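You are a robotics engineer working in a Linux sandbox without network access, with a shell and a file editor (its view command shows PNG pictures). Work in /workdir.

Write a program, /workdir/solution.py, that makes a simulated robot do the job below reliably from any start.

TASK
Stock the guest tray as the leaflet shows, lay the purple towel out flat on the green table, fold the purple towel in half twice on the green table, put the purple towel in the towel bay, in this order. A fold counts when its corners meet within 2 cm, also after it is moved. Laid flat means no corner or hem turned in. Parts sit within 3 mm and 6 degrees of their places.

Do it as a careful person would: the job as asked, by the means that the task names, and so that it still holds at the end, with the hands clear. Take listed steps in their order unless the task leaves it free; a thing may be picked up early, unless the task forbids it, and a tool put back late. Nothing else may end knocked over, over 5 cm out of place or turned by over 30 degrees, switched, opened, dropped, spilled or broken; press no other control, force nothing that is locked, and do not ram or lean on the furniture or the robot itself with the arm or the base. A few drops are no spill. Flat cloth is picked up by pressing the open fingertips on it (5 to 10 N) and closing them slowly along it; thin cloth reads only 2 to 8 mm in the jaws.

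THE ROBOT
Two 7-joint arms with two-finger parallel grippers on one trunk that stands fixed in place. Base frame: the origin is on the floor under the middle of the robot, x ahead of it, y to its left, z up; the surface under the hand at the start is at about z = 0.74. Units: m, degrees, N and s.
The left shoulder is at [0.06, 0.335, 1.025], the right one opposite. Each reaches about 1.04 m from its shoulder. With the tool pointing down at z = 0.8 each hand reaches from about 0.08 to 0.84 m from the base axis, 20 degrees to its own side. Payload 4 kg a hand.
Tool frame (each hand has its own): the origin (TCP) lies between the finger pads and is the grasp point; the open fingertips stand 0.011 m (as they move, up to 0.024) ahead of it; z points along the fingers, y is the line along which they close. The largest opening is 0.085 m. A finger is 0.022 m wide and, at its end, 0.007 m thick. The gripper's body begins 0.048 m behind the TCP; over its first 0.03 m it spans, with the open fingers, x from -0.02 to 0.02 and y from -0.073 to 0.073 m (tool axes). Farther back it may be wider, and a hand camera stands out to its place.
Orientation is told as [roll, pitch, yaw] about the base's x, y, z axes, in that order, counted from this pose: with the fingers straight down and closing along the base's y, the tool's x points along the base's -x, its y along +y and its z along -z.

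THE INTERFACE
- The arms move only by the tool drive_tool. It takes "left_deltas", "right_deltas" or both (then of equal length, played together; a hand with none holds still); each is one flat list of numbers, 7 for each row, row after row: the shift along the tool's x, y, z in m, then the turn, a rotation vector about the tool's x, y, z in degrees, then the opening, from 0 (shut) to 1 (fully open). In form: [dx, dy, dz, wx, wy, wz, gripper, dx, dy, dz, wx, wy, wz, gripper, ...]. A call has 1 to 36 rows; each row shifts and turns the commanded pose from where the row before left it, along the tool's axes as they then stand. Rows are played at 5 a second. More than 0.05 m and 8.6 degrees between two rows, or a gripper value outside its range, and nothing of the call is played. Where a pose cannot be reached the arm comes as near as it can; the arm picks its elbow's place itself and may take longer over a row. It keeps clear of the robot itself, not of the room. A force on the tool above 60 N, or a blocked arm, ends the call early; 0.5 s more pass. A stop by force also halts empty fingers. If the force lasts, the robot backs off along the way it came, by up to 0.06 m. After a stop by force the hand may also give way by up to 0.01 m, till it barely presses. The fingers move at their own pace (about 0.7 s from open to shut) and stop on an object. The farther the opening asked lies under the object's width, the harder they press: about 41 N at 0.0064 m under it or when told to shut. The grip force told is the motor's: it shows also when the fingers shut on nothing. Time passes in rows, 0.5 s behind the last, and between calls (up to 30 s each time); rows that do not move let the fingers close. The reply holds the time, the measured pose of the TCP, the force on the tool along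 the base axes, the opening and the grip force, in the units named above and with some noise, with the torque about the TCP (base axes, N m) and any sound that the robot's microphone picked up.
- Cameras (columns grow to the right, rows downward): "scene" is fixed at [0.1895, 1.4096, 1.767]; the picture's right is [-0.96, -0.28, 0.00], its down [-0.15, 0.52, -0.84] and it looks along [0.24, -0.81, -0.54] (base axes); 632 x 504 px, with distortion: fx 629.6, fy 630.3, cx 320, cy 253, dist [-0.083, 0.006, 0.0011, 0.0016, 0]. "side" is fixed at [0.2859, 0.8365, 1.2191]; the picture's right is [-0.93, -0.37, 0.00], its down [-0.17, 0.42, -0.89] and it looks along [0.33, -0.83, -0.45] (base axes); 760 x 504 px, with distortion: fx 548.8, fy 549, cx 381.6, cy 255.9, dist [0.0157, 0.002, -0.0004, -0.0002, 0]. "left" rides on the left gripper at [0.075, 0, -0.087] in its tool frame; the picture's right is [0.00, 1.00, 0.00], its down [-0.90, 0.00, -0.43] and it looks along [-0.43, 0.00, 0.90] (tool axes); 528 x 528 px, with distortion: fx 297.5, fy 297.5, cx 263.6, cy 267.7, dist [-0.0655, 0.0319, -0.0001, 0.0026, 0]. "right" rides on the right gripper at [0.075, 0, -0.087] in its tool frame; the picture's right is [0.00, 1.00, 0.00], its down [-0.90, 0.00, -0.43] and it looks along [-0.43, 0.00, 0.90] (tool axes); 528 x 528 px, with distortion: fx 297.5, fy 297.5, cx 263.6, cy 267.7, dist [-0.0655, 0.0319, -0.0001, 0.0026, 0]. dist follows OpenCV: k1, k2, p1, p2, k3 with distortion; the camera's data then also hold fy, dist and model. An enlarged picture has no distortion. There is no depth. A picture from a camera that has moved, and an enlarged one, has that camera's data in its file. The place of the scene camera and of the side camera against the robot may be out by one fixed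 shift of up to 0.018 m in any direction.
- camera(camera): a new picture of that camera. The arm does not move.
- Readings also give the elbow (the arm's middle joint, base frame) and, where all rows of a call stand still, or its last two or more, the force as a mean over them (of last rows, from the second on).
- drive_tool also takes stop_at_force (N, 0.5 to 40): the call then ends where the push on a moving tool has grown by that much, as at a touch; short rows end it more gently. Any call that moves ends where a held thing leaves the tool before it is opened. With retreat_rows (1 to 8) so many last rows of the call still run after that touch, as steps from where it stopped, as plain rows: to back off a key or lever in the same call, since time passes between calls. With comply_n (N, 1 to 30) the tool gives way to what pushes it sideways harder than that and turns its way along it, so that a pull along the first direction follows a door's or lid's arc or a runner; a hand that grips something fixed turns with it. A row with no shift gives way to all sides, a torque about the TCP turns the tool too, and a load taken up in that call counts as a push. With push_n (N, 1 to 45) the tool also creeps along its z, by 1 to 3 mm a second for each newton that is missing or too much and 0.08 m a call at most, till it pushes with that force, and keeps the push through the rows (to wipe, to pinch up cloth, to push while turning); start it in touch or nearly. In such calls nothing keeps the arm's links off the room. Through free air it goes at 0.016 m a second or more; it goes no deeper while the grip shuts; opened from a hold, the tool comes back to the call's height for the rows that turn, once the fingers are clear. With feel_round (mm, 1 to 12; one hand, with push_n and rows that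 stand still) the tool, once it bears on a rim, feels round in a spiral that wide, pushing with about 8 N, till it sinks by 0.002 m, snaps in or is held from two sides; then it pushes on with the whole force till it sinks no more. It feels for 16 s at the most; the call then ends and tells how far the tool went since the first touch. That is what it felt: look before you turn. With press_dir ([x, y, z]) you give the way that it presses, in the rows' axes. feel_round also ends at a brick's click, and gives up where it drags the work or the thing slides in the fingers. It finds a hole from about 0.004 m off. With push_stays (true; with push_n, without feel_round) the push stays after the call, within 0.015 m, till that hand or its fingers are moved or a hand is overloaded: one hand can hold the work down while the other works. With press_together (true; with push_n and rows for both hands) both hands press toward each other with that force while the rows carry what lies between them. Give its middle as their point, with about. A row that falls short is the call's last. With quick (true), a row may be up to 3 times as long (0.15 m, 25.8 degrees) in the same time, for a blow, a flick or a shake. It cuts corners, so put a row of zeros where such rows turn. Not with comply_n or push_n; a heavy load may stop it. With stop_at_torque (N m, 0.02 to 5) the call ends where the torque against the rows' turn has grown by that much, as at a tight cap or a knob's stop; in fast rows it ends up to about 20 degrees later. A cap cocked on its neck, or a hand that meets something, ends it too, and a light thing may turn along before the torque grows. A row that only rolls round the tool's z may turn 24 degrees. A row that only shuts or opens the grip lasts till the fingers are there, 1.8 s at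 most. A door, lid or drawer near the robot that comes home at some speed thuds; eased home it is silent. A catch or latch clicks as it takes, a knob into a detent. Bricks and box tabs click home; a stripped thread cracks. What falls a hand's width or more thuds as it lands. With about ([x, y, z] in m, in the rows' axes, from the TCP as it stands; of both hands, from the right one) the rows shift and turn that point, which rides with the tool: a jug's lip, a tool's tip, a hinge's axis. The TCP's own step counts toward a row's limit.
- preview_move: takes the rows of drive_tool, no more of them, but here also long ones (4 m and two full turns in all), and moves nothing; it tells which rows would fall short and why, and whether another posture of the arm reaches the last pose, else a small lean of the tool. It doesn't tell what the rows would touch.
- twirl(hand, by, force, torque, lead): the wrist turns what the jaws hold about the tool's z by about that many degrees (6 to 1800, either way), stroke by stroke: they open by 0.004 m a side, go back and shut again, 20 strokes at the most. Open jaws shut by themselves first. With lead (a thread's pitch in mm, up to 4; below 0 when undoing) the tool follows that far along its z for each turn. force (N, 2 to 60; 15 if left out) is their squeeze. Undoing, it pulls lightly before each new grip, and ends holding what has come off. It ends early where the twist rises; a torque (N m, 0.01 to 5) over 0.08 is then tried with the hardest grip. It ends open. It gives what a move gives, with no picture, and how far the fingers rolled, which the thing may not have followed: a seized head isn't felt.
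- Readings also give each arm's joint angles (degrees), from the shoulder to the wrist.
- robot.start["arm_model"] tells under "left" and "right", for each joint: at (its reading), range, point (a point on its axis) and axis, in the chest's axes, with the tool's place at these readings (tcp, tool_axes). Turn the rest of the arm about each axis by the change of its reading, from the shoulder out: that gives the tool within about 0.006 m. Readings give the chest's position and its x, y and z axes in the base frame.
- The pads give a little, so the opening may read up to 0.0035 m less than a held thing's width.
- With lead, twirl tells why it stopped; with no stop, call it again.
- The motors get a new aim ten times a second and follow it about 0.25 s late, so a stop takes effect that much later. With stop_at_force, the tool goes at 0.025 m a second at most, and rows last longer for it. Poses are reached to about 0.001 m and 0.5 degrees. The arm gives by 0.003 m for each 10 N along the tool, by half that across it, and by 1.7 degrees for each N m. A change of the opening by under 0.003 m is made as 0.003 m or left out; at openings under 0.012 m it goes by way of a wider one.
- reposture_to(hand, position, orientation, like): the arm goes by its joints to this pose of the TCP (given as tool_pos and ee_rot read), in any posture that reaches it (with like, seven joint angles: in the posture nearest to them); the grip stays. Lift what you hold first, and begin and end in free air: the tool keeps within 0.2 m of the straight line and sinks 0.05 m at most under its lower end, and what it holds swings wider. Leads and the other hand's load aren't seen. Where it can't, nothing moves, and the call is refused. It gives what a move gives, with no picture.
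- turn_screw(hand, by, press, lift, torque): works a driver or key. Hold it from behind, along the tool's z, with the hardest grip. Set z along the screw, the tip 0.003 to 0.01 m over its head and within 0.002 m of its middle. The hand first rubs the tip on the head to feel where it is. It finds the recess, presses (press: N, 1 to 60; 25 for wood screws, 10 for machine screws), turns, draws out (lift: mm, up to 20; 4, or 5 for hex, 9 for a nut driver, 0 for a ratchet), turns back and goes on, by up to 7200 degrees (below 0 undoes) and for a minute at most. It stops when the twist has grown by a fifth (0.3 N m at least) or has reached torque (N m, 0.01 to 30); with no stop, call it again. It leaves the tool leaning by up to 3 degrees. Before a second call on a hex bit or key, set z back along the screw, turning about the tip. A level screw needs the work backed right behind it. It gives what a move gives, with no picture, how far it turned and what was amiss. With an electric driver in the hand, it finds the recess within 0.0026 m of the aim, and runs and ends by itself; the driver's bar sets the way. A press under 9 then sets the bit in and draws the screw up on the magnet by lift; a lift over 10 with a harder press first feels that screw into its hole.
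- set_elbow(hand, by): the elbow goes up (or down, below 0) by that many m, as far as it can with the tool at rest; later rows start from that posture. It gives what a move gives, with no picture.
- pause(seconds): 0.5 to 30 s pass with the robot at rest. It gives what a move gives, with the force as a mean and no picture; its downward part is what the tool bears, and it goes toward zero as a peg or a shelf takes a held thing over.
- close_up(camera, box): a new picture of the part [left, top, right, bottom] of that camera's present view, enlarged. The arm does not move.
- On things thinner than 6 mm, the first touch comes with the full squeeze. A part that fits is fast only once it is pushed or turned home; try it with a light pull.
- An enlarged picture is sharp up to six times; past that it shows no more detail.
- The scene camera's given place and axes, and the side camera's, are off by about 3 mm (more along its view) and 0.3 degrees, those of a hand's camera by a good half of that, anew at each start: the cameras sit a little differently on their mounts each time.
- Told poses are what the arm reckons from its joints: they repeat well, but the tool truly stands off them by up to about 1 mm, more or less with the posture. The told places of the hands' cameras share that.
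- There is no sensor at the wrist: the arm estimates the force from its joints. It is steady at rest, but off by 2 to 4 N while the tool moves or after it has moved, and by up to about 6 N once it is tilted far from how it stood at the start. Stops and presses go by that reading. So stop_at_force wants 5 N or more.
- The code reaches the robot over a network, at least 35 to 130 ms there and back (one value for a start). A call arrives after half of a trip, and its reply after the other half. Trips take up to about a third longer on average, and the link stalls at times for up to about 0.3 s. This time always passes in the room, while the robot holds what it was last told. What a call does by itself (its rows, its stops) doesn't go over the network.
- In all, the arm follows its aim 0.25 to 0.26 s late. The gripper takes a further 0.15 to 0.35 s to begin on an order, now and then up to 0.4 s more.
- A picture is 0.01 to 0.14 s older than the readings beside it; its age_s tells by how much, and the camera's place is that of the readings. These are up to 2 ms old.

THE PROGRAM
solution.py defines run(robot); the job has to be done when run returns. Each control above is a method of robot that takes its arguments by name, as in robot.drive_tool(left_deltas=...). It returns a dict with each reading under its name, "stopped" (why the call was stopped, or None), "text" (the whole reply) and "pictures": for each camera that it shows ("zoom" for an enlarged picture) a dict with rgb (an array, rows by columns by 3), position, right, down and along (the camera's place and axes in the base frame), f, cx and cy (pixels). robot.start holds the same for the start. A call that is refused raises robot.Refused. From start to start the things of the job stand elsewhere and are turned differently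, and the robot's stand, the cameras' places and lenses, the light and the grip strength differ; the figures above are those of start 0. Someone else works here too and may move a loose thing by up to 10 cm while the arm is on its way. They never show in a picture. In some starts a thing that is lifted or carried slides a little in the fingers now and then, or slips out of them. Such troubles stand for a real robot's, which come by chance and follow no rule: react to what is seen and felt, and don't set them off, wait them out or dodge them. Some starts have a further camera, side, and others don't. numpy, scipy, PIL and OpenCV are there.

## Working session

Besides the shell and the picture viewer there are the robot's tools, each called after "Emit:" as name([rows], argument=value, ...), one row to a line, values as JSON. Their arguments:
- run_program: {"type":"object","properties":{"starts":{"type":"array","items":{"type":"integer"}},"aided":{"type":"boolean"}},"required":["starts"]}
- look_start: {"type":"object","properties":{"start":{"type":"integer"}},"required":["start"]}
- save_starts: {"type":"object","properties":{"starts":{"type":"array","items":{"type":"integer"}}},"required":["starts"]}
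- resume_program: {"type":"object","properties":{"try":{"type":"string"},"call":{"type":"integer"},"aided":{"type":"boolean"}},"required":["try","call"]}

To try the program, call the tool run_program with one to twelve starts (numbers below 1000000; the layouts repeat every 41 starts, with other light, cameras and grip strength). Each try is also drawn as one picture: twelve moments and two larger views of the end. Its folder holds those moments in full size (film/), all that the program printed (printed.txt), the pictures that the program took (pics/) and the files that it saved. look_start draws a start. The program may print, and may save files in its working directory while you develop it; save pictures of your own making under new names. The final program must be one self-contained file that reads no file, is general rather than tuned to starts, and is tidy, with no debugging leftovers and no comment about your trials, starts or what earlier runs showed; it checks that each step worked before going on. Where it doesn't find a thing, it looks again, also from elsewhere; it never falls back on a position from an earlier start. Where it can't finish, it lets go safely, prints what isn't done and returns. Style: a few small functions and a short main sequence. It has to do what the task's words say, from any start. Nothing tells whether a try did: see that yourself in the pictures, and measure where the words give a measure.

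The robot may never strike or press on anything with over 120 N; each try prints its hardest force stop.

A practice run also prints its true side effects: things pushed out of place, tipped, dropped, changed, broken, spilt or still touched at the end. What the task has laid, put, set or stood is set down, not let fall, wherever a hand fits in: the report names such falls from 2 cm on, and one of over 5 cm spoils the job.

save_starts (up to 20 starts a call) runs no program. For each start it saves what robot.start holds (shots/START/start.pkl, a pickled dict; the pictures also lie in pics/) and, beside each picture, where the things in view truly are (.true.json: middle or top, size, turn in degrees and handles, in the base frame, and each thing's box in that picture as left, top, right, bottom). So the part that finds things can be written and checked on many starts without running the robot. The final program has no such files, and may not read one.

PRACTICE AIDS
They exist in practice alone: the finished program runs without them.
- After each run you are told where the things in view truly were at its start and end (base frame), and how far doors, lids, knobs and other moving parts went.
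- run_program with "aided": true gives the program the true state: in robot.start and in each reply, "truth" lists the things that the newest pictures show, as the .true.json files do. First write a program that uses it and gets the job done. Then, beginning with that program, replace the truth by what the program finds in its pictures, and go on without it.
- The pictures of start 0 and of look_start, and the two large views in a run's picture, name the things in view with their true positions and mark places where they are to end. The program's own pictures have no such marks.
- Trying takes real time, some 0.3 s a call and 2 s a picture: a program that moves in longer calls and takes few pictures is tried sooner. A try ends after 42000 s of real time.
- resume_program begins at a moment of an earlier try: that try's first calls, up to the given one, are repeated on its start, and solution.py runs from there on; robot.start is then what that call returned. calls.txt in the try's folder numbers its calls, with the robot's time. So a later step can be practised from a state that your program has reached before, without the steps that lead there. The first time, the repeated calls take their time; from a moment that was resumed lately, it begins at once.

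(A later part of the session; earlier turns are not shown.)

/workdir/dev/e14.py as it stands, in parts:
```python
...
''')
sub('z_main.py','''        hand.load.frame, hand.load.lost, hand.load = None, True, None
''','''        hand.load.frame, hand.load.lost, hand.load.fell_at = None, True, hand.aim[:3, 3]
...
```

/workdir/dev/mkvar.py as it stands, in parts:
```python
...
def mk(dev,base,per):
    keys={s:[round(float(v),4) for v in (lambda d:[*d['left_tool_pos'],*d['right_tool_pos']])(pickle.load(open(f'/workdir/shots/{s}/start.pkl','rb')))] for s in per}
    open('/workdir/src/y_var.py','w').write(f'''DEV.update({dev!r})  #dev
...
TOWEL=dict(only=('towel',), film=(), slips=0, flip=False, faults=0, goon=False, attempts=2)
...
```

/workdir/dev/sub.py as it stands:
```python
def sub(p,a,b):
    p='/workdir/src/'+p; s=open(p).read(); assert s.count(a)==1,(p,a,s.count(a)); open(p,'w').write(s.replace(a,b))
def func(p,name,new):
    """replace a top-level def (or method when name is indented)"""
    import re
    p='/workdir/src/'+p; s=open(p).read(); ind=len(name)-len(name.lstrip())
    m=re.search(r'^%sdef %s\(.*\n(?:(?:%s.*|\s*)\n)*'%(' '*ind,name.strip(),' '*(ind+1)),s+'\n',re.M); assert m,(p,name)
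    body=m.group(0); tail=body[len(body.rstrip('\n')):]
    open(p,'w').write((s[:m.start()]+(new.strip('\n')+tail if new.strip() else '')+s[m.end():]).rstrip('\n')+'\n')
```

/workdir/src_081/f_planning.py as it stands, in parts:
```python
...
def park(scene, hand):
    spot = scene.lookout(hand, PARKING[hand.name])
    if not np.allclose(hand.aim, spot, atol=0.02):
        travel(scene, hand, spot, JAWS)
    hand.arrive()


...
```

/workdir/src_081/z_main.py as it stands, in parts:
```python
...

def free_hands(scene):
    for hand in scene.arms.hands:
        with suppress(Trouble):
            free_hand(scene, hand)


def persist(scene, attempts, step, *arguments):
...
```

```bash
cd /workdir; cat src/b_motion.py; cat src/f_planning.py
```

```text
# ---------------------------------------------------------------- moving the arms

UPPER_ARM, FOREARM, WRIST_TO_TOOL = 0.421, 0.314, 0.3095


def tip_ahead(width):
    """How far the fingertips stand ahead of the tool point at this opening."""
    return 0.024 - 0.013 * (width / JAWS) ** 2


class Hand:
    """One arm: the pose that it was last sent to, and the rows that wait to be played."""

    def __init__(self, arms, name, side):
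        self.arms, self.name, self.side = arms, name, side
        self.shoulder = np.array([0.06, 0.335 * side, 1.025])
        self.opening = min(self.reading('width'), JAWS)
        self.load = self.held = None  # the part in the jaws, and its pose in the tool's frame
        self.resume()

    @property
    def other(self):
        return self.arms.hands[self.side > 0]

    def reading(self, what):
        return self.arms.latest[f'{self.name}_{what}']

    def measured(self):
        rotation = Rotation.from_euler('xyz', self.reading('ee_rot'), degrees=True).as_matrix()
        return pose(self.reading('tool_pos'), rotation @ DOWN)

    def holds(self):
        return self.reading('grip_force') > 5 and self.reading('width') > self.opening + 0.001

    def resume(self):
        """Carry on from where the arm really is."""
        self.rows, self.aim = [], self.measured()
        self.yaw = self.unwound(self.aim, self.reading('joint angles')[6])

    def wrist_and_elbow(self, tool):
        """Where they are from the shoulder at this pose, with the elbow up."""
        arm = tool[:3, 3] - WRIST_TO_TOOL * tool[:3, 2] - self.shoulder
        along = min((arm @ arm + UPPER_ARM ** 2 - FOREARM ** 2) / (2 * np.linalg.norm(arm)), UPPER_ARM)
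        return arm, unit(arm) * along + unit(Z - unit(arm) * unit(arm)[2]) * np.sqrt(UPPER_ARM ** 2 - along ** 2)

    def posture(self, tool):
        """Bearing, span, wrist bend, forearm roll and wrist winding at this pose, with the elbow up."""
        arm, elbow = self.wrist_and_elbow(tool)
        hinge = np.cross(tool[:3, 2], arm - elbow) @ tool[:3, :3]
        winding = nearest_turn(self.side * (90 - heading(hinge)), 15)
        roll = angle_between(tool[:3, :3] @ hinge, np.cross(arm, Z))
        return heading(arm), np.linalg.norm(arm), angle_between(arm - elbow, tool[:3, 2]), roll, winding

    def unwound(self, tool, winding=15):
        """The yaw of a pose, counted so that the wrist is wound about this much there."""
        bearing, *_, exact = self.posture(tool)
        return nearest_turn(yaw_and_lean(tool)[0], bearing + 180 - self.side * nearest_turn(exact, winding))

    def reaches(self, tool):
        _, span, bend, roll, winding = self.posture(tool)
        return 0.275 < span < 0.72 and 18 < bend < 110 and roll < 85 and -158 < winding < 178

    def path(self, start, yaw, goal, stride, rows=1):
        """Evenly spaced poses from start (at this unwound yaw) to goal, and the yaw at the end."""
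        end = self.unwound(goal)
        if abs(nearest_turn(end, yaw) - yaw) < 5:
            end = nearest_turn(end, yaw)
        lean, last_lean = yaw_and_lean(start)[1], yaw_and_lean(goal)[1]
        turning = np.hypot(end - yaw, distance(lean, last_lean)) * 1.06
        count = int(max(rows, np.ceil(distance(start[:3, 3], goal[:3, 3]) / stride), np.ceil(turning / 8)))
        return [tool_pose(start[:3, 3] + (goal[:3, 3] - start[:3, 3]) * t, yaw + (end - yaw) * t,
                          lean + (last_lean - lean) * t) for t in np.arange(1, count + 1) / count], end

    def step(self, goal, opening=None):
        """Queue one row."""
        change = inverse(self.aim) @ goal
        self.opening = self.opening if opening is None else float(np.clip(opening, 0, JAWS))
        self.rows.append([*change[:3, 3], *rotvec(change[:3, :3]), self.opening / JAWS])
        self.aim = goal

    def go(self, goal, opening=None, stride=0.045, rows=1):
        """Queue a straight move."""
        poses, self.yaw = self.path(self.aim, self.yaw, goal, stride, rows)
        for each in poses:
            self.step(each, opening)
        return self

    def shift(self, by, opening=None, stride=0.045):
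        return self.go(moved(self.aim, by), opening, stride)

    def grip(self, opening):
        self.step(self.aim, opening)
        self.play()

    def reposture(self, tool):
        """Go to a pose by the joints, ending with the elbow up."""
        bearing, _, bend, _, winding = self.posture(tool)
        angles = Rotation.from_matrix(tool[:3, :3] @ DOWN).as_euler('xyz', degrees=True)
        self.arms.call('reposture_to', hand=self.name, position=tool[:3, 3].tolist(), orientation=angles.tolist(),
                       like=[-float(bearing), 20, 0, 80, 0, float(bend), float(winding)])
        self.resume()

    def play(self, **options):
        return self.arms.play(**options)

    def arrive(self):
        """Run the queued rows, and raise the elbow again if it has sunk on the way."""
        self.play()
        sunk = self.shoulder[2] + self.wrist_and_elbow(self.aim)[1][2] - self.reading('elbow')[2]
        if sunk > 0.035:
            note('elbow', self.name, round(sunk, 3), self.reading('joint angles'))  #dev
            with suppress(Trouble):
                self.arms.call('set_elbow', hand=self.name, by=float(sunk))
            self.resume()
            note('   ->', self.reading('joint angles'))  #dev


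class Arms:
    """Plays the queued rows of both hands together and keeps the newest readings."""

    def __init__(self, robot):
        self.robot, self.latest = robot, robot.start
        self.left, self.right = self.hands = Hand(self, 'left', 1), Hand(self, 'right', -1)

    def call(self, control, **arguments):
        try:
            reply = getattr(self.robot, control)(**arguments)
        except self.robot.Refused as refusal:
            for hand in self.hands:
                hand.resume()
            raise Trouble(f'{control} was refused: {refusal}') from refusal
        self.latest = reply if 'left_tool_pos' in reply else self.latest
        return reply

    def play(self, **options):
        """Run the queued rows. With options the tool may feel its way; tells why it stopped."""
        inject(self, options)  #dev
        movers = [hand for hand in self.hands if hand.rows]
        stopped = None
        while not stopped and any(hand.rows for hand in movers):
            count = min(36, max(len(hand.rows) for hand in movers))
            deltas = {}
            for hand in movers:
                rows = (hand.rows + [[0] * 6 + [hand.opening / JAWS]] * count)[:count]
                deltas[f'{hand.name}_deltas'] = [float(value) for row in rows for value in row]
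                hand.rows = hand.rows[count:]
            stopped = self.call('drive_tool', **deltas, **options)['stopped']
        for hand in movers:
            error = inverse(hand.aim) @ hand.measured()
            if not options and (np.linalg.norm(error[:3, 3]) > 0.012 or np.linalg.norm(rotvec(error[:3, :3])) > 5):
                stopped = stopped or f'the {hand.name} hand fell short'
            hand.resume()
        if stopped and 'force on the tool changed' not in stopped and 'feel_round' not in options: note('stopped:', stopped, [l for l in self.latest['text'].split('\n') if 'reach' in l])  #dev
        if stopped and not options:
            raise Trouble(stopped)
        return stopped


# ---------------------------------------------------------------- planning

BACK_OFF = 0.065
PICK_ROOM, PUT_ROOM = 0.016, 0.009  # how much wider than a part the jaws open
APART = 0.21  # how far a working hand keeps from the parked one
LEANS = sorted([*range(-165, 181, 15), -23, 23], key=abs)
RIGHTING = pose(0.023 * X, turn(Y, 60)) @ pose(-0.023 * X)  # a lid that is let go leaning like this tips onto its foot


@lru_cache(maxsize=None)
def hand_points(millimetres):
    """Points all over the gripper's surface at this opening."""
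    points = []
    for low, high in hand_blocks(millimetres / 1000):
        spacing = 0.007 if high[2] > -0.02 else 0.014
        grid = np.array(list(itertools.product(*(np.linspace(a, b, 2 + int((b - a) / spacing)) for a, b in zip(low, high)))))
        points.append(grid[(np.isclose(grid, low) | np.isclose(grid, high)).any(1)])
    return np.vstack(points)


def backed(tool, by=BACK_OFF):
    return tool @ pose(-Z * by)


def at_least(tool, height):
    return moved(tool, Z * max(0, height - tool[2, 3]))


class Obstacles:
    """Everything known to be in a hand's way, as boxes and upright cylinders."""

    def __init__(self, scene, but=None, towel=False):
        self.blocks = [(pose((0, 0, -0.5)), np.array([0.17, 0.6, 0.4]), 0)]  # the robot's own stand
        for thing in [scene.tray, scene.board, scene.leaflet, *scene.holders, *scene.parts]:
            if thing.frame is not None and thing is not but:
                for block in thing.shape.blocks or thing.shape.solids:
                    half = np.ptp(block, axis=0) / 2
                    self.add(thing.frame @ pose(block.min(0) + half), half, 0 if thing.shape.symmetry else half[0])
        if towel and scene.towel.any():
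            middle, size, yaw = cv2.minAreaRect(np.float32(GRID[scene.towel][:, :2]))
            self.add(pose((*middle, TABLE), turn(Z, yaw)), np.array([size[0] / 2, size[1] / 2, 0.04]), 0.02)

    def add(self, frame, half, corner):
        self.blocks.append((inverse(frame), half, corner))

    def gaps(self, points):
        """How near the points come to the table and to each block."""
        middle = (points.min(0) + points.max(0)) / 2
        radius = distance(points.max(0), middle)
        gaps = [points[:, 2].min() - TABLE]
        for into, half, corner in self.blocks:
            if np.linalg.norm(np.maximum(abs(place(into, middle)) - half, 0)) < radius + 0.03:
                x, y, z = (abs(place(into, points)) - half + (corner, corner, 0)).T
                side = np.hypot(np.maximum(x, 0), np.maximum(y, 0)) - corner
                gaps.append(np.hypot(np.maximum(side, 0), np.maximum(z, 0)).min())
        return np.array(gaps)


def routes(hand, goal):
    """The corners of ways to a pose: straight ones and then ones that swing aside, the lowest first."""
    aside = np.cross(Z, unit(flat(goal[:3, 3] - hand.aim[:3, 3])))
    for detour, height in itertools.product((0, 0.1, -0.1), np.arange(min(hand.aim[2, 3], goal[2, 3]), 1.16, 0.015)):
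        over = at_least(goal, height)
        via = moved(over, detour * aside)
        if not detour or keeps_its_side(hand, via):
            yield [within_reach(hand, corner) for corner in (at_least(hand.aim, height), via, over, goal)]


def travel(scene, hand, goal, opening=None):
    """Queue a move to a pose, by the first route that passes everything."""
    obstacles = Obstacles(scene, but=hand.load, towel=True)
    points = hand_points(round(1000 * max(hand.opening, opening or 0)))
    if hand.load:
        load = hand.load.shape
        points = np.vstack([points, place(hand.held, load.points[::3]), place(hand.held, (load.points[::3] + load.middle) / 2)])

    def gap(tool):
        return min(obstacles.gaps(place(tool, points)).min(), hand.posture(tool)[1] - 0.24)

    def passes(route, margin):
        start, yaw = hand.aim, hand.yaw
        for corner, need in zip(route, (min(margin, gap(start)) - 0.003, margin, margin, min(margin, gap(goal)) - 0.003)):
            way, yaw = hand.path(start, yaw, corner, 0.02)
            if any(gap(tool) < need for tool in way):
                return False
            start = corner
        return True

    clear = (route for margin in (0.018, 0.006) for route in routes(hand, goal) if passes(route, margin))
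    route = next(clear, None) or [within_reach(hand, corner) for corner in (at_least(hand.aim, 1.15), at_least(goal, 1.15), goal)]
    if len(route) < 4 or not passes(route, 0.018) or not np.allclose(route[1], route[2]): note('ROUTE', hand.name, len(route), [mm(c[:3, 3]) for c in route], round(gap(hand.aim), 3), round(gap(goal), 3))  #dev
    for corner in route:
        if not np.allclose(corner, hand.aim, atol=1e-5):
            hand.go(corner, opening, 0.025 if hand.load else 0.045).step(hand.aim)
    return hand


def within_reach(hand, tool):
    """The pose, drawn in toward the shoulder if the arm is too short for it."""
    while hand.posture(tool)[1] > 0.73:
        tool = moved(tool, 0.003 * unit(flat(hand.shoulder - backed(tool, WRIST_TO_TOOL)[:3, 3])))
    return tool


def keeps_its_side(hand, tool):
    ends = place(tool, [0 * Z, -WRIST_TO_TOOL * Z])
    return (hand.side * (ends[:, 1] - PARKING[hand.other.name][1])).min() > APART


def park(scene, hand):
    spot = scene.lookout(hand, PARKING[hand.name])
    if not np.allclose(hand.aim, spot, atol=0.02):
        travel(scene, hand, spot, JAWS)
    hand.arrive()


@dataclass
class Plan:
    """A way to move a part: the tool's pose in the part's frame, and the part's pose at the end."""
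    cost: float
    hand: Hand
    grip: np.ndarray
    width: float
    goal: np.ndarray


def cheapest(plans):
    return min(plans, key=lambda plan: plan.cost, default=None)


def grips(part, lean):
    """(tool pose in the part's frame, width) for each direction in which the jaws can close on it."""
    sine, cosine, middle = abs(np.sin(np.radians(lean))), np.cos(np.radians(lean)), part.shape.middle
    tips = middle + (Z * (part.pinch + 8 * sine) / 1000 - middle) * cosine
    for angle in range(0, 360, 90 if part.shape.symmetry else 15):
        width = part.width / 1000 if part.width else part.shape.size[1 - angle // 90 % 2]
        past_axis = (min(width, 0.056) - 0.015) / 4 * sine ** 2
        if part.shape is LID and abs(lean) > 60:  # by its rim instead of its knob
            tips, width, past_axis = 0.0075 * Z, LID.size[0], 0.008
        yield backed(pose(tips, turn(Z, angle) @ turn(Y, lean) @ DOWN), tip_ahead(width) - past_axis), width


def standing(shape, start, spot, step):
    """The poses in which a part that comes from this pose can be let go, so that it stands on a spot."""
    lean = RIGHTING if shape is LID and tilt_of(start) > 60 else np.eye(4)
    return [pose(spot, turn(Z, yaw)) @ lean for yaw in range(0, 360, step)]


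def settled(shape, frame):
    """Where a part comes to rest that is let go in this pose."""
    return frame @ inverse(RIGHTING) if shape is LID and 45 < tilt_of(frame) < 75 else frame


class Planner:
    """Chooses how to take hold of one part, so that the hand is clear both there and at the goal."""

    def __init__(self, scene, part):
        self.scene, self.part, self.costs = scene, part, {}
        self.obstacles = Obstacles(scene, but=part)

    def cost(self, hand, tool, width, room):
        key = hand, width, room, (np.round(tool, 3) + 0.0).tobytes()
        if key not in self.costs:
            self.costs[key] = np.inf
            if tool[2, 2] < -0.45 and keeps_its_side(hand, tool) and hand.reaches(tool) and hand.reaches(backed(tool)):
                opened = hand_points(round(1000 * min(width + room, JAWS)))
                points = [place(backed(tool, by), opened) for by in (0, 0.03, BACK_OFF)]
                gaps = self.obstacles.gaps(np.vstack(points + [place(tool, hand_points(round(1000 * width)))]))
                if gaps.min() > 0.0008:
                    _, span, _, _, winding = hand.posture(tool)
                    self.costs[key] = (2 * np.square(np.maximum(1 - gaps / 0.015, 0)).sum()
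                                       + max(abs(winding) - 150, 0) / 30 + max(span - 0.69, 0) * 10)
        return self.costs[key]

    def viewing(self, tool, goal):
        """What it costs if the camera at this pose has a poor view of the seat and the tray."""
        camera, hole = place(tool, CAMERA_MOUNT) + Z * self.part.depth, goal[:3, 3] + Z * self.part.depth
        hidden = self.obstacles.gaps(np.linspace(camera, hole, 30)[:-6]).min() < 0.009
        off_axis = angle_between(tool[:3, :3] @ CAMERA_AXIS, hole - camera)
        return (2.5 * hidden + max(off_axis - 20, 0) / 3
                + angle_between(flat(tool[:3, 0]), flat(self.scene.tray.middle - hole)) / 90)

    def plans(self, hand, start, goals, seating=False):
        """The possible plans to take the part from a pose to one of the goals."""
        found = []
        for lean in LEANS:
            if found and cheapest(found).cost < abs(lean) / 15 + 1.5:
                break
            for grip, width in grips(self.part, lean):
                pick = start @ grip
                if abs(pick[2, 1]) > 0.4 or np.isinf(self.cost(hand, pick, width, PICK_ROOM)):
                    continue
                yaw = hand.unwound(pick)
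                cost = (self.cost(hand, pick, width, PICK_ROOM) + abs(lean) / 20 + abs(yaw - hand.yaw) / 500
                        + 2 * abs(pick[2, 1]) + max(angle_between(pick[:3, 2], -Z) - 45, 0) / 20)
                for goal in goals:
                    put = goal @ grip
                    total = cost + self.cost(hand, put, width, PUT_ROOM)
                    if np.isfinite(total):
                        total += abs(hand.unwound(put) - yaw) / 400 + (self.viewing(put, goal) if seating else 0)
                        found.append(Plan(total, hand, grip, width, goal))
        return found

    def to_seat(self, start):
        """The best plan for the right hand to take the part from this pose to its seat, if any."""
        seat, shape = self.scene.seat(self.part), self.part.shape
        goals = [seat @ pose(rotation=turn(Z, spin)) for spin in range(0, 360, 360 if shape.label else shape.symmetry or 15)]
        return cheapest(self.plans(self.scene.arms.right, start, goals, seating=True))

    def to_relay(self):
        """The best plan to stand the part where the right hand can take it on from, if any."""
        shape = self.part.shape
        for spot, hand in itertools.product(relay_spots(self.scene, self.part), self.scene.arms.hands):
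            goals = standing(shape, self.part.frame, spot, 15)
            plans = self.plans(hand, self.part.frame, goals)
            best = [cheapest(plan for plan in plans if plan.goal is goal) for goal in goals]
            best = sorted(filter(None, best), key=lambda plan: plan.cost)[:24 if shape.label else 12 if shape.symmetry else 1]
            options = [(plan.cost + onward.cost, plan) for plan in best if (onward := self.to_seat(settled(shape, plan.goal)))]
            if options:
                return min(options, key=by_score)[1]
        return None

    def to_turn_over(self):
        """The best plan to lay an awkward part down on its side, turned so that it can be stood up, if any."""
        hands, shape = self.scene.arms.hands, self.part.shape
        for spot in relay_spots(self.scene, self.part):
            upright = standing(shape, pose(spot, shape.sides[0]), spot, 45)
            options = []
            for yaw, tip in itertools.product(range(0, 360, 30), shape.sides):
                goals = [resting(shape, turn(Z, yaw) @ tip @ turn(Z, roll), spot, TABLE)
                         for roll in range(0, 360, 180 if shape.symmetry else 30)]
                there = cheapest(plan for hand in hands for plan in self.plans(hand, self.part.frame, goals))
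                onward = there and cheapest(plan for hand in hands for plan in self.plans(hand, there.goal, upright))
                options += [(there.cost + onward.cost, there)] if onward else []
            if options:
                return min(options, key=by_score)[1]
        return None


def relay_spots(scene, part):
    """Bare spots of the table that both hands reach, the roomiest first."""
    on_table = place(part.frame, part.shape.points)[:, 2].min() < TABLE + 0.003
    bare = scene.bare | (away_from(part.middle) < 0.04) & scene.table & ~scene.towel & on_table
    bare &= ~scene.tray.covers(GRID) & ~scene.board.covers(GRID)
    for other in scene.parts:
        if other is not part and other.frame is not None:
            bare &= away_from(other.middle) > 0.04
    room = ndimage.distance_transform_edt(ndimage.binary_closing(bare, iterations=2)) * CELL
    worth = np.minimum(room, 0.055) + 0.3 * np.minimum(ndimage.distance_transform_edt(scene.table) * CELL, 0.15)
    worth -= 0.04 * abs(GRID[..., 1] - (scene.tray.middle[1] + 0.42)) + 0.1 * np.maximum(GRID[..., 0] - 0.5, 0)
    for hand in scene.arms.hands:
        worth -= np.maximum(away_from(hand.shoulder) - 0.66, 0) + np.maximum(0.33 - away_from(hand.shoulder), 0)
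    worth[(room < 0.035) | (GRID[..., 1] > PARKING['left'][1] - APART - 0.02)] = -1
    for _ in range(3):
        spot = GRID[np.unravel_index(worth.argmax(), worth.shape)]
        if worth.max() > -1:
            yield spot
        worth[away_from(spot) < 0.06] = -1
```

```bash
cd /workdir; cat src/e_scene.py
```

```text
# ---------------------------------------------------------------- the scene

@dataclass(eq=False)
class Thing:
    name: str
    shape: Shape
    frame: np.ndarray = None  # where it was last seen
    lost: bool = True

    @property
    def middle(self):
        return place(self.frame, self.shape.middle)

    def covers(self, points):
        """Whether points lie within its footprint."""
        if self.frame is None:
            return np.zeros(points.shape[:-1], bool)
        return (abs(place(inverse(self.frame), points)) < self.shape.size / 2)[..., :2].all(-1)


@dataclass(eq=False)
class Part(Thing):
    seat: tuple = None  # where it belongs, in the tray's frame (mm)
    rim: float = TRAY_TOP  # the height at which it enters its seat (mm)
    pinch: float = 0  # how high above its foot the fingertips end (mm)
    width: float = None  # what the jaws close on, if it is round (mm)
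    seated: bool = False
    fell_at: np.ndarray = None  # where it slipped out of the fingers
    missed_at: tuple = ()  # where it seemed to be, but was not to be had

    @property
    def depth(self):
        """How far it goes into its seat."""
        return (self.rim - self.seat[2]) / 1000

    @property
    def deep(self):
        """Whether its seat holds it upright; in a shallow one it can lie cocked."""
        return self.depth > 0.01

    def missed(self, why):
        """Note that it is not to be had where it seemed to be."""
        self.lost, self.missed_at = True, (*self.missed_at, self.middle)
        return Trouble(why)


def parts_in_order():
    """The leaflet's steps."""
    return [Part('cup', CUP, seat=(*CUP_HOLE, 14), pinch=52, width=56),
            Part('lid', LID, seat=(*CUP_HOLE, 83), rim=89, pinch=15.5, width=15),
            *[Part('toothbrush box', BOX, seat=(*slot, 5), pinch=126) for slot in BOX_SLOTS],
            Part('soap dish', DISH, seat=(*DISH_RECESS, 21), pinch=9),
            Part('soap', SOAP, seat=(*DISH_RECESS, 24), rim=39, pinch=16),
            Part('shampoo', BLUE_BOTTLE, seat=(*BOTTLE_HOLES[0], 5), pinch=50, width=30),
            Part('body wash', PINK_BOTTLE, seat=(*BOTTLE_HOLES[1], 5), pinch=50, width=30)]


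def attitudes(shape):
    """(odds, rotations, height of the floor) for the ways in which a part may stand, lie or lean, likeliest first."""
    ways = [(1, [np.eye(3)]), (0.9, shape.sides), (0.75, [turn(X, 180)])]
    ways += [(0.75, [turn(axis, tilt) for axis in ((Y, X) if shape.symmetry else (Y,))]) for tilt in (35, 60, 120)]
    floors = [(1, 0.005), (0.95, 0.025), (0.85, 0.015)]
    return sorted([(odds * less, tips, floor) for odds, tips in ways for less, floor in floors], key=by_score, reverse=True)


LOOKOUTS = [((0.41, 0.14), (0.41, -0.2)), ((0.61, 0.28), (0.63, -0.36)), ((0.45, 0.38), (0.48, -0.52))]
PARKING = {'left': (0.45, 0.38), 'right': (0.48, -0.52)}
TOUR_SHIFTS = [(0, 0), (0, -0.03), (0.02, -0.08), (-0.03, 0.07)]
LEVEL = (20, 20, 1, 0.2, 0.2, 5)
LOOSE = (10, 10, 4, 8, 8, 15)


class Scene:
    """What the hand cameras have shown of the table and the things on it."""

    def __init__(self, arms):
        self.arms = arms
        self.tray, self.board, self.leaflet = Thing('tray', TRAY), Thing('board', BOARD), Thing('leaflet', LEAFLET)
        self.parts = parts_in_order()
        self.holders = []
        self.mounts, self.balances = {}, {}
        self.table = self.bare = self.towel = np.zeros(GRID.shape[:2], bool)
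        self.tours, self.hem = 0, None

    def shoot(self, hand):
        picture = self.arms.call('camera', camera=hand.name)['pictures'][hand.name]
        hand.resume()
        return picture, hand.aim, min(hand.reading('width'), JAWS)

    def look(self, hand):
        return View(*self.shoot(hand), self.mounts[hand], self.balances[hand])

    def lookout(self, hand, spot, height=1.1):
        """A pose from which the hand's camera looks out over the table."""
        point = np.array([*spot, height])
        return tool_pose(point, heading(point - hand.shoulder) + 30 * hand.side)

    def tour(self):
        """Pictures from all lookouts, taken from somewhat other places on each tour."""
        shift = TOUR_SHIFTS[self.tours % len(TOUR_SHIFTS)]
        self.tours += 1
        shots = {hand: [] for hand in self.arms.hands}
        for spots in LOOKOUTS:
            for hand, spot in sorted(zip(self.arms.hands, spots), key=lambda pair: pair[0].side * pair[0].aim[1, 3]):
                travel(self, hand, self.lookout(hand, np.add(spot, shift)), JAWS).play()
            for hand in self.arms.hands:
                shots[hand].append(self.shoot(hand))
        return shots

    def settle_in(self):
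        """Take a known posture, calibrate both cameras and find everything."""
        for hand, spot in zip(self.arms.hands, LOOKOUTS[0]):
            hand.reposture(self.lookout(hand, spot))
        shots = self.tour()
        for hand, taken in shots.items():
            self.mounts[hand] = camera_mount(taken)
            table = np.median([View(*shot, self.mounts[hand]).table_colour() for shot in taken], axis=0)
            self.balances[hand] = np.array([0.6, 0.75, 0.66]) / table
        self.survey(shots)
        self.holders = [Thing('holder', HOLDER, part.frame) for part in self.parts if part.shape is BOX and not part.lost]

    def survey(self, shots):
        """Find everything in the pictures of a tour."""
        views = [View(*shot, self.mounts[hand], self.balances[hand]) for hand in shots for shot in shots[hand]]
        self.map_table(views)
        for thing in (self.tray, self.board):
            self.update(thing, views)
        if self.leaflet.lost:
            self.find_leaflet(views)
        for part in sorted(self.parts, key=lambda part: part.lost):
            if part.seated:
                part.frame = pose(self.seat(part)[:3, 3], part.frame[:3, :3])
            else:
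                self.update(part, views)

    def seat(self, part):
        return self.tray.frame @ pose(np.array(part.seat) / 1000)

    @property
    def bay(self):
        return self.tray.frame @ pose(np.array([*BAY, 5]) / 1000)

    def map_table(self, views):
        """Renew, where these views show it, the maps of the table top, its bare parts and the towel."""
        seen = np.any([view.sees(GRID) for view in views], axis=0)
        green = overhead(views, [view.coloured(TABLE_COLOUR) for view in views], GRID) > 0.3
        purple = overhead(views, [view.coloured(TOWEL_COLOUR) for view in views], GRID + 0.01 * Z) > 0.4
        if not self.table.any():
            hull = cv2.convexHull(cv2.findNonZero(np.uint8(largest(green))))
            self.table = cv2.fillConvexPoly(np.uint8(self.table), hull, 1) > 0
        self.bare = np.where(seen, green, self.bare) & self.table
        self.towel = largest(np.where(seen, purple, self.towel) & self.table)

    def find_leaflet(self, views):
        """Its foot is the longest edge of a large white patch that faces the robot."""
        white = overhead(views, [view.coloured(LEAFLET.colour) for view in views], GRID) > 0.5
        patch = largest(ndimage.binary_closing(white & self.table & (GRID[..., 0] > 0.55), iterations=2))
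        if patch.sum() * CELL ** 2 > 0.01:
            corners = polygon(patch)
            sides = [(a, b) for a, b in zip(corners, np.roll(corners, -1, axis=0)) if abs(heading(b - a) + 90) < 40]
            for a, b in sorted(sides, key=lambda side: distance(*side))[-1:]:
                guess = pose((a + b) / 2, turn(Z, heading(b - a))) @ pose(Y * LEAFLET.size[1] / 2)
                self.leaflet.frame, self.leaflet.lost = match(LEAFLET, [guess], views, 0.04, LEVEL)[1], False

    def others(self, part):
        """The parts that this one must not be taken for."""
        return [other for other in self.parts
                if other is not part and not other.lost and {other.shape, part.shape} != {DISH, SOAP}]

    def sightings(self, thing, views):
        """Matches for the tray or the board: first where it was, then farther off."""
        shape = thing.shape
        if thing.frame is None:
            yield max(search(shape, views, self.table, np.eye(3), TABLE, LEVEL, 3), key=by_score, default=(0, None))
        else:
            views = [view.without(part for part in self.parts if part.seated) for view in views]
            yield match(shape, [thing.frame], views, 0.01, LEVEL)
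            yield match(shape, rocked(shape, thing.frame, np.outer(range(-45, 46, 5), Z)), views, 0.13, LEVEL)

    def whereabouts(self, part):
        """For each cell of the table, how readily the part is believed to be there (0 to 1)."""
        odds = ndimage.binary_dilation(self.table, iterations=3) & ~self.leaflet.covers(GRID)
        odds = odds & (np.minimum(*(away_from(hand.shoulder) for hand in self.arms.hands)) < 0.88)
        if part.fell_at is not None:
            odds = odds * (0.75 + 0.25 / (1 + (away_from(part.fell_at) / 0.22) ** 4))
        for spot in part.missed_at:
            odds = odds * np.where(away_from(spot) < 0.03, 0.88, 1)
        return np.float32(odds)

    def find_part(self, part, views):
        """The best match for a part. Its score favours the place where the part was, and the likelier attitudes."""
        shape, others, zone = part.shape, self.others(part), self.whereabouts(part)
        shun = [other.middle for other in others]

        def weighed(score, frame):
            return frame is not None and score * on_grid(zone, place(frame, shape.middle)[None])[0], frame

        best = 0, None
        if not part.lost:
            score, frame = match(shape.lit(part.frame), [part.frame], views, 0.012, LOOSE, shun)
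            best = score * (1.25 if score > 0.55 else 1), frame
        if shape is LID and part.fell_at is not None:
            score, frame = match(shape, [self.seat(part) @ pose(Z * rise) for rise in (0, 0.005)], views, 0.015, LOOSE)
            best = max(best, weighed(0.9 * score * (score > 0.62), frame), key=by_score)
        views = [view.without(others) for view in views]
        for odds, tips, floor in attitudes(shape):
            if best[0] < min(SURE, 0.82 * odds):
                found = zip(*(search(shape, views, zone ** 4, tip, TABLE + floor, LOOSE, 8, shun) for tip in tips))
                score, frame = best_of(max((weighed(*each) for each in rivals), key=by_score) for rivals in found)
                best = max(best, (odds * score, frame), key=by_score)
        return best

    def update(self, thing, views):
        """Find a thing in these views. One that is out of their sight stays as it was known."""
        if thing.frame is not None and not thing.lost:
            points = place(thing.frame, thing.shape.points)
            if max(view.sees(points).mean() for view in views) < 0.7:
                return
        score, frame = self.find_part(thing, views) if isinstance(thing, Part) else best_of(self.sightings(thing, views))
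        note('update', thing.name, round(score, 2), frame is not None and show(frame))  #dev
        thing.lost = score < LIKELY
        if not thing.lost:
            thing.frame = by_print(thing.shape, frame, views) if lies(frame) else frame


def largest(mask):
    labels, count = ndimage.label(ndimage.binary_opening(mask))
    return labels == 1 + np.argmax(np.bincount(labels.ravel(), minlength=2)[1:])


def polygon(mask, tolerance=0.008):
    """The corners of the convex outline of a patch of the table's grid, counterclockwise."""
    hull = cv2.convexHull(np.float32(GRID[mask][:, :2]))
    return np.insert(np.float64(cv2.approxPolyDP(hull, tolerance, True)[:, 0]), 2, TABLE, axis=1)
```

View /workdir/runs/081_start658/film.png

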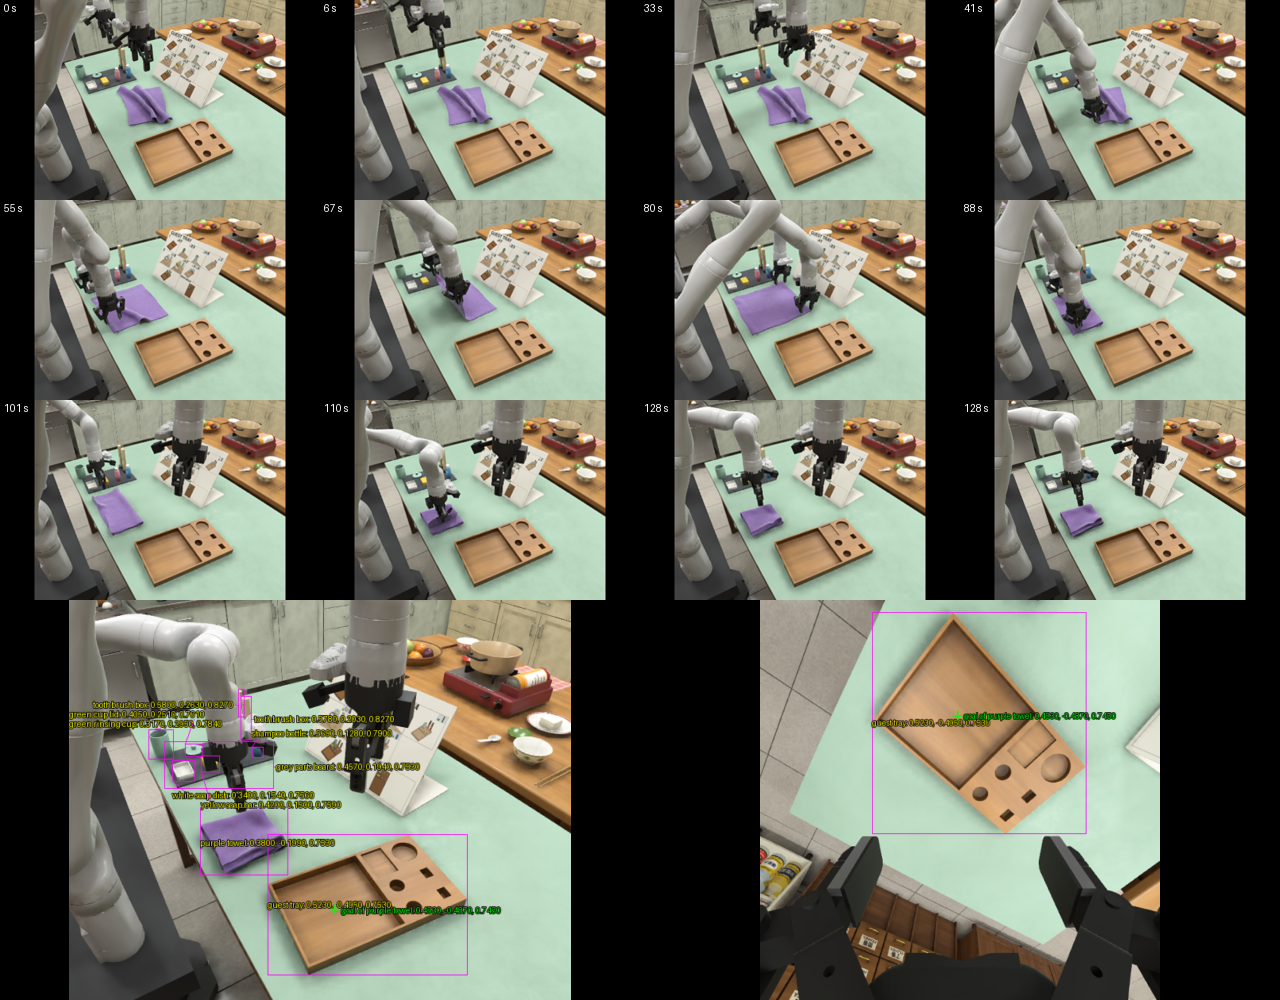

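```bash
cd /workdir/dev; python3 - <<'E'
from sub import *
func('z_main.py','free_hands','''def free_hands(scene):
    """Empty both hands and park them. Each gets a second turn, since one may be in the other's way."""
    for action, hand in itertools.product((free_hand, park, park), scene.arms.hands):
        with suppress(Trouble):
            action(scene, hand)
''')
sub('z_main.py',"""    free_hands(scene)
    for hand in scene.arms.hands:
        with suppress(Trouble):
            park(scene, hand)
""","""    free_hands(scene)
""")
from mkvar import *
mk(dict(TOWEL, attempts=2), {}, {})
E
cd ..; tail -50 src/z_main.py
```

```text
2177 solution.py
    if hand.holds():
        hand.shift(Z * (TABLE - hand.aim[2, 3]), stride=0.004).play(stop_at_force=6)
    if hand.load:
        hand.load.frame, hand.load.lost, hand.load.fell_at = None, True, hand.aim[:3, 3]
        hand.load = None
    if hand.aim[2, 3] < 1:
        hand.grip(max(hand.reading('width') + PUT_ROOM, 0.025))
        hand.go(within_reach(hand, backed(hand.aim, 0.05)), stride=0.02).play()


def free_hands(scene):
    """Empty both hands and park them. Each gets a second turn, since one may be in the other's way."""
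    for action, hand in itertools.product((free_hand, park, park), scene.arms.hands):
        with suppress(Trouble):
            action(scene, hand)


def persist(scene, attempts, step, *arguments):
    """Do a step; after trouble, free the hands, look at everything afresh and try again."""
    for attempt in range(attempts):
        try:
            if attempt:
                free_hands(scene)
                scene.survey(scene.tour())
                dump(scene)  #dev
            return step(scene, *arguments)
        except (Trouble, ValueError) as trouble:
            note('Trouble:', repr(trouble) if isinstance(trouble, Trouble) else traceback.format_exc())  #dev
            print(f'Trouble: {trouble}')
    raise Trouble('too many attempts')


def run(robot):
    scene = Scene(Arms(robot))
    watch(scene)  #dev
    steps = [(f'seat the {part.name}', 12, stock, part) for part in scene.parts]
    steps += [('lay the towel flat and fold it', 4, fold_toward), ('fold the towel again', 4, fold_across),
              ('put the towel in the bay', 4, stow)]
    if DEV['only']: steps = [step for step in steps if any(word in step[0] for word in DEV['only'])]  #dev
    steps = [(step[0], min(step[1], DEV['attempts']), *step[2:]) for step in steps]  #dev
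    try:
        scene.settle_in()
        dump(scene)  #dev
        while steps:
            persist(scene, *steps[0][1:])
            steps.pop(0)
    except (Trouble, ValueError) as trouble:
        print(f'Stopped ({trouble}). Not done: ' + '; '.join(step[0] for step in steps))
    free_hands(scene)
    note('end')  #dev
```

Emit:
run_program(starts=[658], aided=true)

```text
start 658: the program ran to its end; ended at 173 s after 92 calls; force stops 0; side effects: none; picture: runs/082_start658/film.png
truly, at the start (base frame, m): guest tray middle [0.523, -0.495, 0.753], turned -97.0 degrees; green rinsing cup middle [0.317, 0.295, 0.784], turned -155.0 degrees; green cup lid middle [0.405, 0.251, 0.761], turned -93.0 degrees; shampoo bottle middle [0.569, 0.128, 0.79], turned -93.0 degrees; body wash bottle middle [0.499, 0.132, 0.79], turned -93.0 degrees; white soap dish middle [0.34, 0.154, 0.756], turned -93.0 degrees; yellow soap bar middle [0.42, 0.15, 0.759], turned -93.0 degrees; toothbrush box middle [0.58, 0.263, 0.827], turned -93.0 degrees; toothbrush box middle [0.578, 0.203, 0.827], turned -93.0 degrees; purple towel middle [0.531, -0.154, 0.754], its own corners [[0.681, -0.061, 0.743], [0.449, 0.036, 0.744], [0.393, -0.25, 0.743], [0.577, -0.341, 0.758]], 63% lying open; green table top [0.67, -0.15, 0.74], turned -90.0 degrees; towel bay top [0.453, -0.487, 0.745], turned -97.0 degrees; grey parts board middle [0.457, 0.194, 0.753], turned -93.0 degrees
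truly, at the end (base frame, m): guest tray middle [0.523, -0.495, 0.753], turned -97.0 degrees; green rinsing cup middle [0.317, 0.295, 0.784], turned -155.0 degrees; green cup lid middle [0.405, 0.251, 0.761], turned -93.0 degrees; shampoo bottle middle [0.569, 0.128, 0.79], turned -93.0 degrees; body wash bottle middle [0.499, 0.132, 0.79], turned -93.0 degrees; white soap dish middle [0.34, 0.154, 0.756], turned -93.0 degrees; yellow soap bar middle [0.42, 0.15, 0.759], turned -93.0 degrees; toothbrush box middle [0.58, 0.263, 0.827], turned -93.0 degrees; toothbrush box middle [0.578, 0.203, 0.827], turned -93.0 degrees; purple towel middle [0.452, -0.495, 0.757], its own corners [[0.362, -0.56, 0.757], [0.363, -0.549, 0.766], [0.362, -0.551, 0.748], [0.36, -0.552, 0.754]], 26% lying open; green table top [0.67, -0.15, 0.74], turned -90.0 degrees; towel bay top [0.453, -0.487, 0.745], turned -97.0 degrees; grey parts board middle [0.457, 0.194, 0.753], turned -93.0 degrees
Trouble: the tray is no longer where it was
Trouble: the tray is no longer where it was
Stopped (too many attempts). Not done: put the towel in the bay
```

```bash
cd /workdir; tail -42 runs/082_start658/log.txt | cut -c1-260; grep -n "def sight_tray" -A32 src/g_parts.py; ls runs/082_start658/pics | tail
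```

```text
[49 93 294] TOWEL look [[461, 46], [306, 47], [304, -267], [458, -277]] [155 314 155 323] 0.0485
[49 93 294]    true [[307, 41, 762], [307, 49, 748], [305, -268, 743], [306, -264, 759]] 0.51 0.762
[49 93 294] AIM [[306, 47, 740], [305, -269, 740], [373, 47, 740], [376, -230, 740]] left 1
[52 98 301] shown 379 0.93
[54 103 325] TOWEL pinched [('left', 0.0076, 'G25.7', [0.8, 3.6, 7.2], array([0.3734, 0.0044, 0.7691]), np.float64(0.0465), [54.5, 40.2, 20.1, 113.3, -46.3, 29.5, 1.6])]
[54 103 325]    true [[306, 20, 775], [330, 41, 743], [305, -267, 743], [306, -263, 759]] 0.48 0.775
[55 107 349] TOWEL turned 
[55 107 349]    true [[305, -245, 800], [327, -193, 766], [304, -267, 743], [304, -263, 756]] 0.26 0.809
[56 111 363] TOWEL let go 
[56 111 363]    true [[304, -275, 751], [305, -267, 760], [304, -267, 743], [303, -263, 748]] 0.27 0.779
[58 113 366] tray 0.9 [ 521.1 -497.6  739.4] yaw -96.8 tilt 0.2 moved [-15, 6]
[64 118 373] TOWEL look [[463, -124], [301, -113], [305, -278], [457, -275]] [162 165 152 151] 0.0242
[64 118 373]    true [[304, -275, 751], [305, -267, 760], [304, -267, 743], [303, -263, 748]] 0.27 0.779
[64 118 373] stow options [-0.9888, -0.9914, -0.9905, -0.9923, -0.9849, -0.9896, -0.9945, -0.9867] [[0, 9], [0, 9], [0, 9], [0, -24], [0, -24]]
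[67 124 381] shown 508 0.92
[68 125 383] TRUTH moved thumb nut [0.343, -0.39, 0.358] -90.0 0
[69 130 415] TOWEL pinched [('right', 0.0137, 'G32.1', [-1.0, -3.9, 7.4], array([ 0.3575, -0.2227,  0.775 ]), np.float64(0.0608), [-20.4, 37.8, -27.2, 134.3, -22.2, 10.9, 19.7])]
[69 130 415]    true [[310, -238, 768], [308, -224, 802], [312, -234, 749], [307, -235, 764]] 0.22 0.802
[70 133 437] TOWEL lifted 
[70 133 437]    true [[309, -129, 908], [309, -107, 941], [309, -127, 886], [306, -129, 902]] 0.13 0.941
[71 136 456] TOWEL over 
[71 136 456]    true [[404, -397, 916], [405, -373, 950], [404, -395, 894], [401, -397, 910]] 0.12 0.95
[72 141 493] TOWEL in (0.0122, 26.1, [-0.7, -1.8, -0.1])
[72 141 493]    true [[372, -505, 794], [378, -465, 807], [371, -522, 768], [371, -513, 790]] 0.21 0.814
[73 144 507] TOWEL let go 
[73 144 507]    true [[362, -560, 757], [363, -549, 766], [362, -551, 748], [360, -552, 754]] 0.26 0.78
[73 144 507] bay [ 451.5 -489.3  745. ] yaw -96.8 tilt 0.0 outward [-0.07 -1.    0.  ]
[75 150 514] tray 0.33 [ 520.9 -497.5  739.2] yaw -96.7 tilt 0.1 moved [-1, 0]
[75 150 514] Trouble: Trouble('the tray is no longer where it was')
[88 164 534] update tray 0.32 [ 521.  -491.5  739.1] yaw -100.9 tilt 0.1
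[88 164 534] update board 0.77 [456.2 192.2 737.8] yaw 87.3 tilt 0.2
[88 164 535] update cup 0.97 [317.1 294.1 745.7] yaw -0.7 tilt 0.5
[88 164 535] update lid 1.02 [404.5 250.1 747.8] yaw 2.6 tilt 2.5
[88 164 535] update toothbrush box 1.01 [580.3 261.5 747.5] yaw 87.3 tilt 0.3
[88 164 535] update toothbrush box 1.05 [577.7 201.3 746.6] yaw 87.0 tilt 0.3
[88 164 536] update soap dish 1.05 [339.7 152.2 747.1] yaw 87.3 tilt 3.4
[88 164 536] update soap 1.12 [419.7 149.6 746.3] yaw 87.7 tilt 4.2
[88 164 536] update shampoo 0.95 [568.8 126.4 747. ] yaw 1.2 tilt 0.5
[88 164 536] update body wash 0.97 [498.8 130.3 747.5] yaw -0.7 tilt 0.3
[90 170 543] tray 0.3 [ 521.9 -491.5  739.4] yaw -96.8 tilt 0.1 moved [9, 59]
[90 170 543] Trouble: Trouble('the tray is no longer where it was')
[92 173 545] end
194:def sight_tray(scene, view, spot):
195-    """Fit the tray anew, so that a spot on its top (mm) is just where this view shows it."""
196-    rest = view.without(part for part in scene.parts if part.seated or part is scene.arms.right.load)
197-    score, frame = match(TRAY, [scene.tray.frame], [rest], 0.01, (5, 5, 0.5, 0.1, 0.1, 2))
198-    note('tray', round(score, 2), show(frame), 'moved', mm(10 * (frame - scene.tray.frame)[:2, 3]))  #dev
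199-    if score < 0.36 + 20 * distance(frame[:3, 3], scene.tray.frame[:3, 3]):
200-        raise Trouble('the tray is no longer where it was')
201-    spot = np.array([*spot, TRAY_TOP]) / 1000
202-    seen = view.on_level(view.project(place(frame, spot)), TABLE + spot[2])
203-    scene.tray.frame = pose(seen, turn(Z, heading(frame[:3, 0]))) @ pose(-spot)
204-
205-
206-def sight_seat(scene, hand, doubt=0.08):
207-    """Fit the held part and the tray in one picture, so that they share the camera's errors."""
208-    view = scene.look(hand)
209-    found = look_in_hand(hand, view, doubt)
210-    keep(view, hand.load.name + '_seat', [(hand.load.shape, hand.load.frame), (TRAY, scene.tray.frame)])  #dev
211-    if not found:
212-        raise Trouble(f'the {hand.load.name} has shifted in the fingers')
213-    sight_tray(scene, view, hand.load.seat[:2])
214-
215-
216-def corner_first(scene, hand, home, attempt):
217-    """Lean a box over its slot, and queue the rest: a corner dips in, slides into the slot's corner, and the box is righted.
218-
219-    The depth of the dip is felt for. Tells how much higher than expected it was found.
220-    """
221-    part, planner = hand.load, Planner(scene, hand.load)
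222-    ways = []
223-    for side in (X + Y, X - Y, Y - X, -X - Y):
224-        corner, mouth = side * part.shape.size / 2, home @ hand.held @ pose(Z * part.depth)
225-        boxes = [mouth @ pose(corner + (side * out + Z * up) / 1000, turn(np.cross(Z, side), lean)) @ pose(-corner)
226-                 for out, up, lean in CORNER_FIRST]
102_left.json
102_left.png
103_right.json
103_right.png
106_left.json
106_left.png
107_right.json
107_right.png
110_right.json
110_right.png
```

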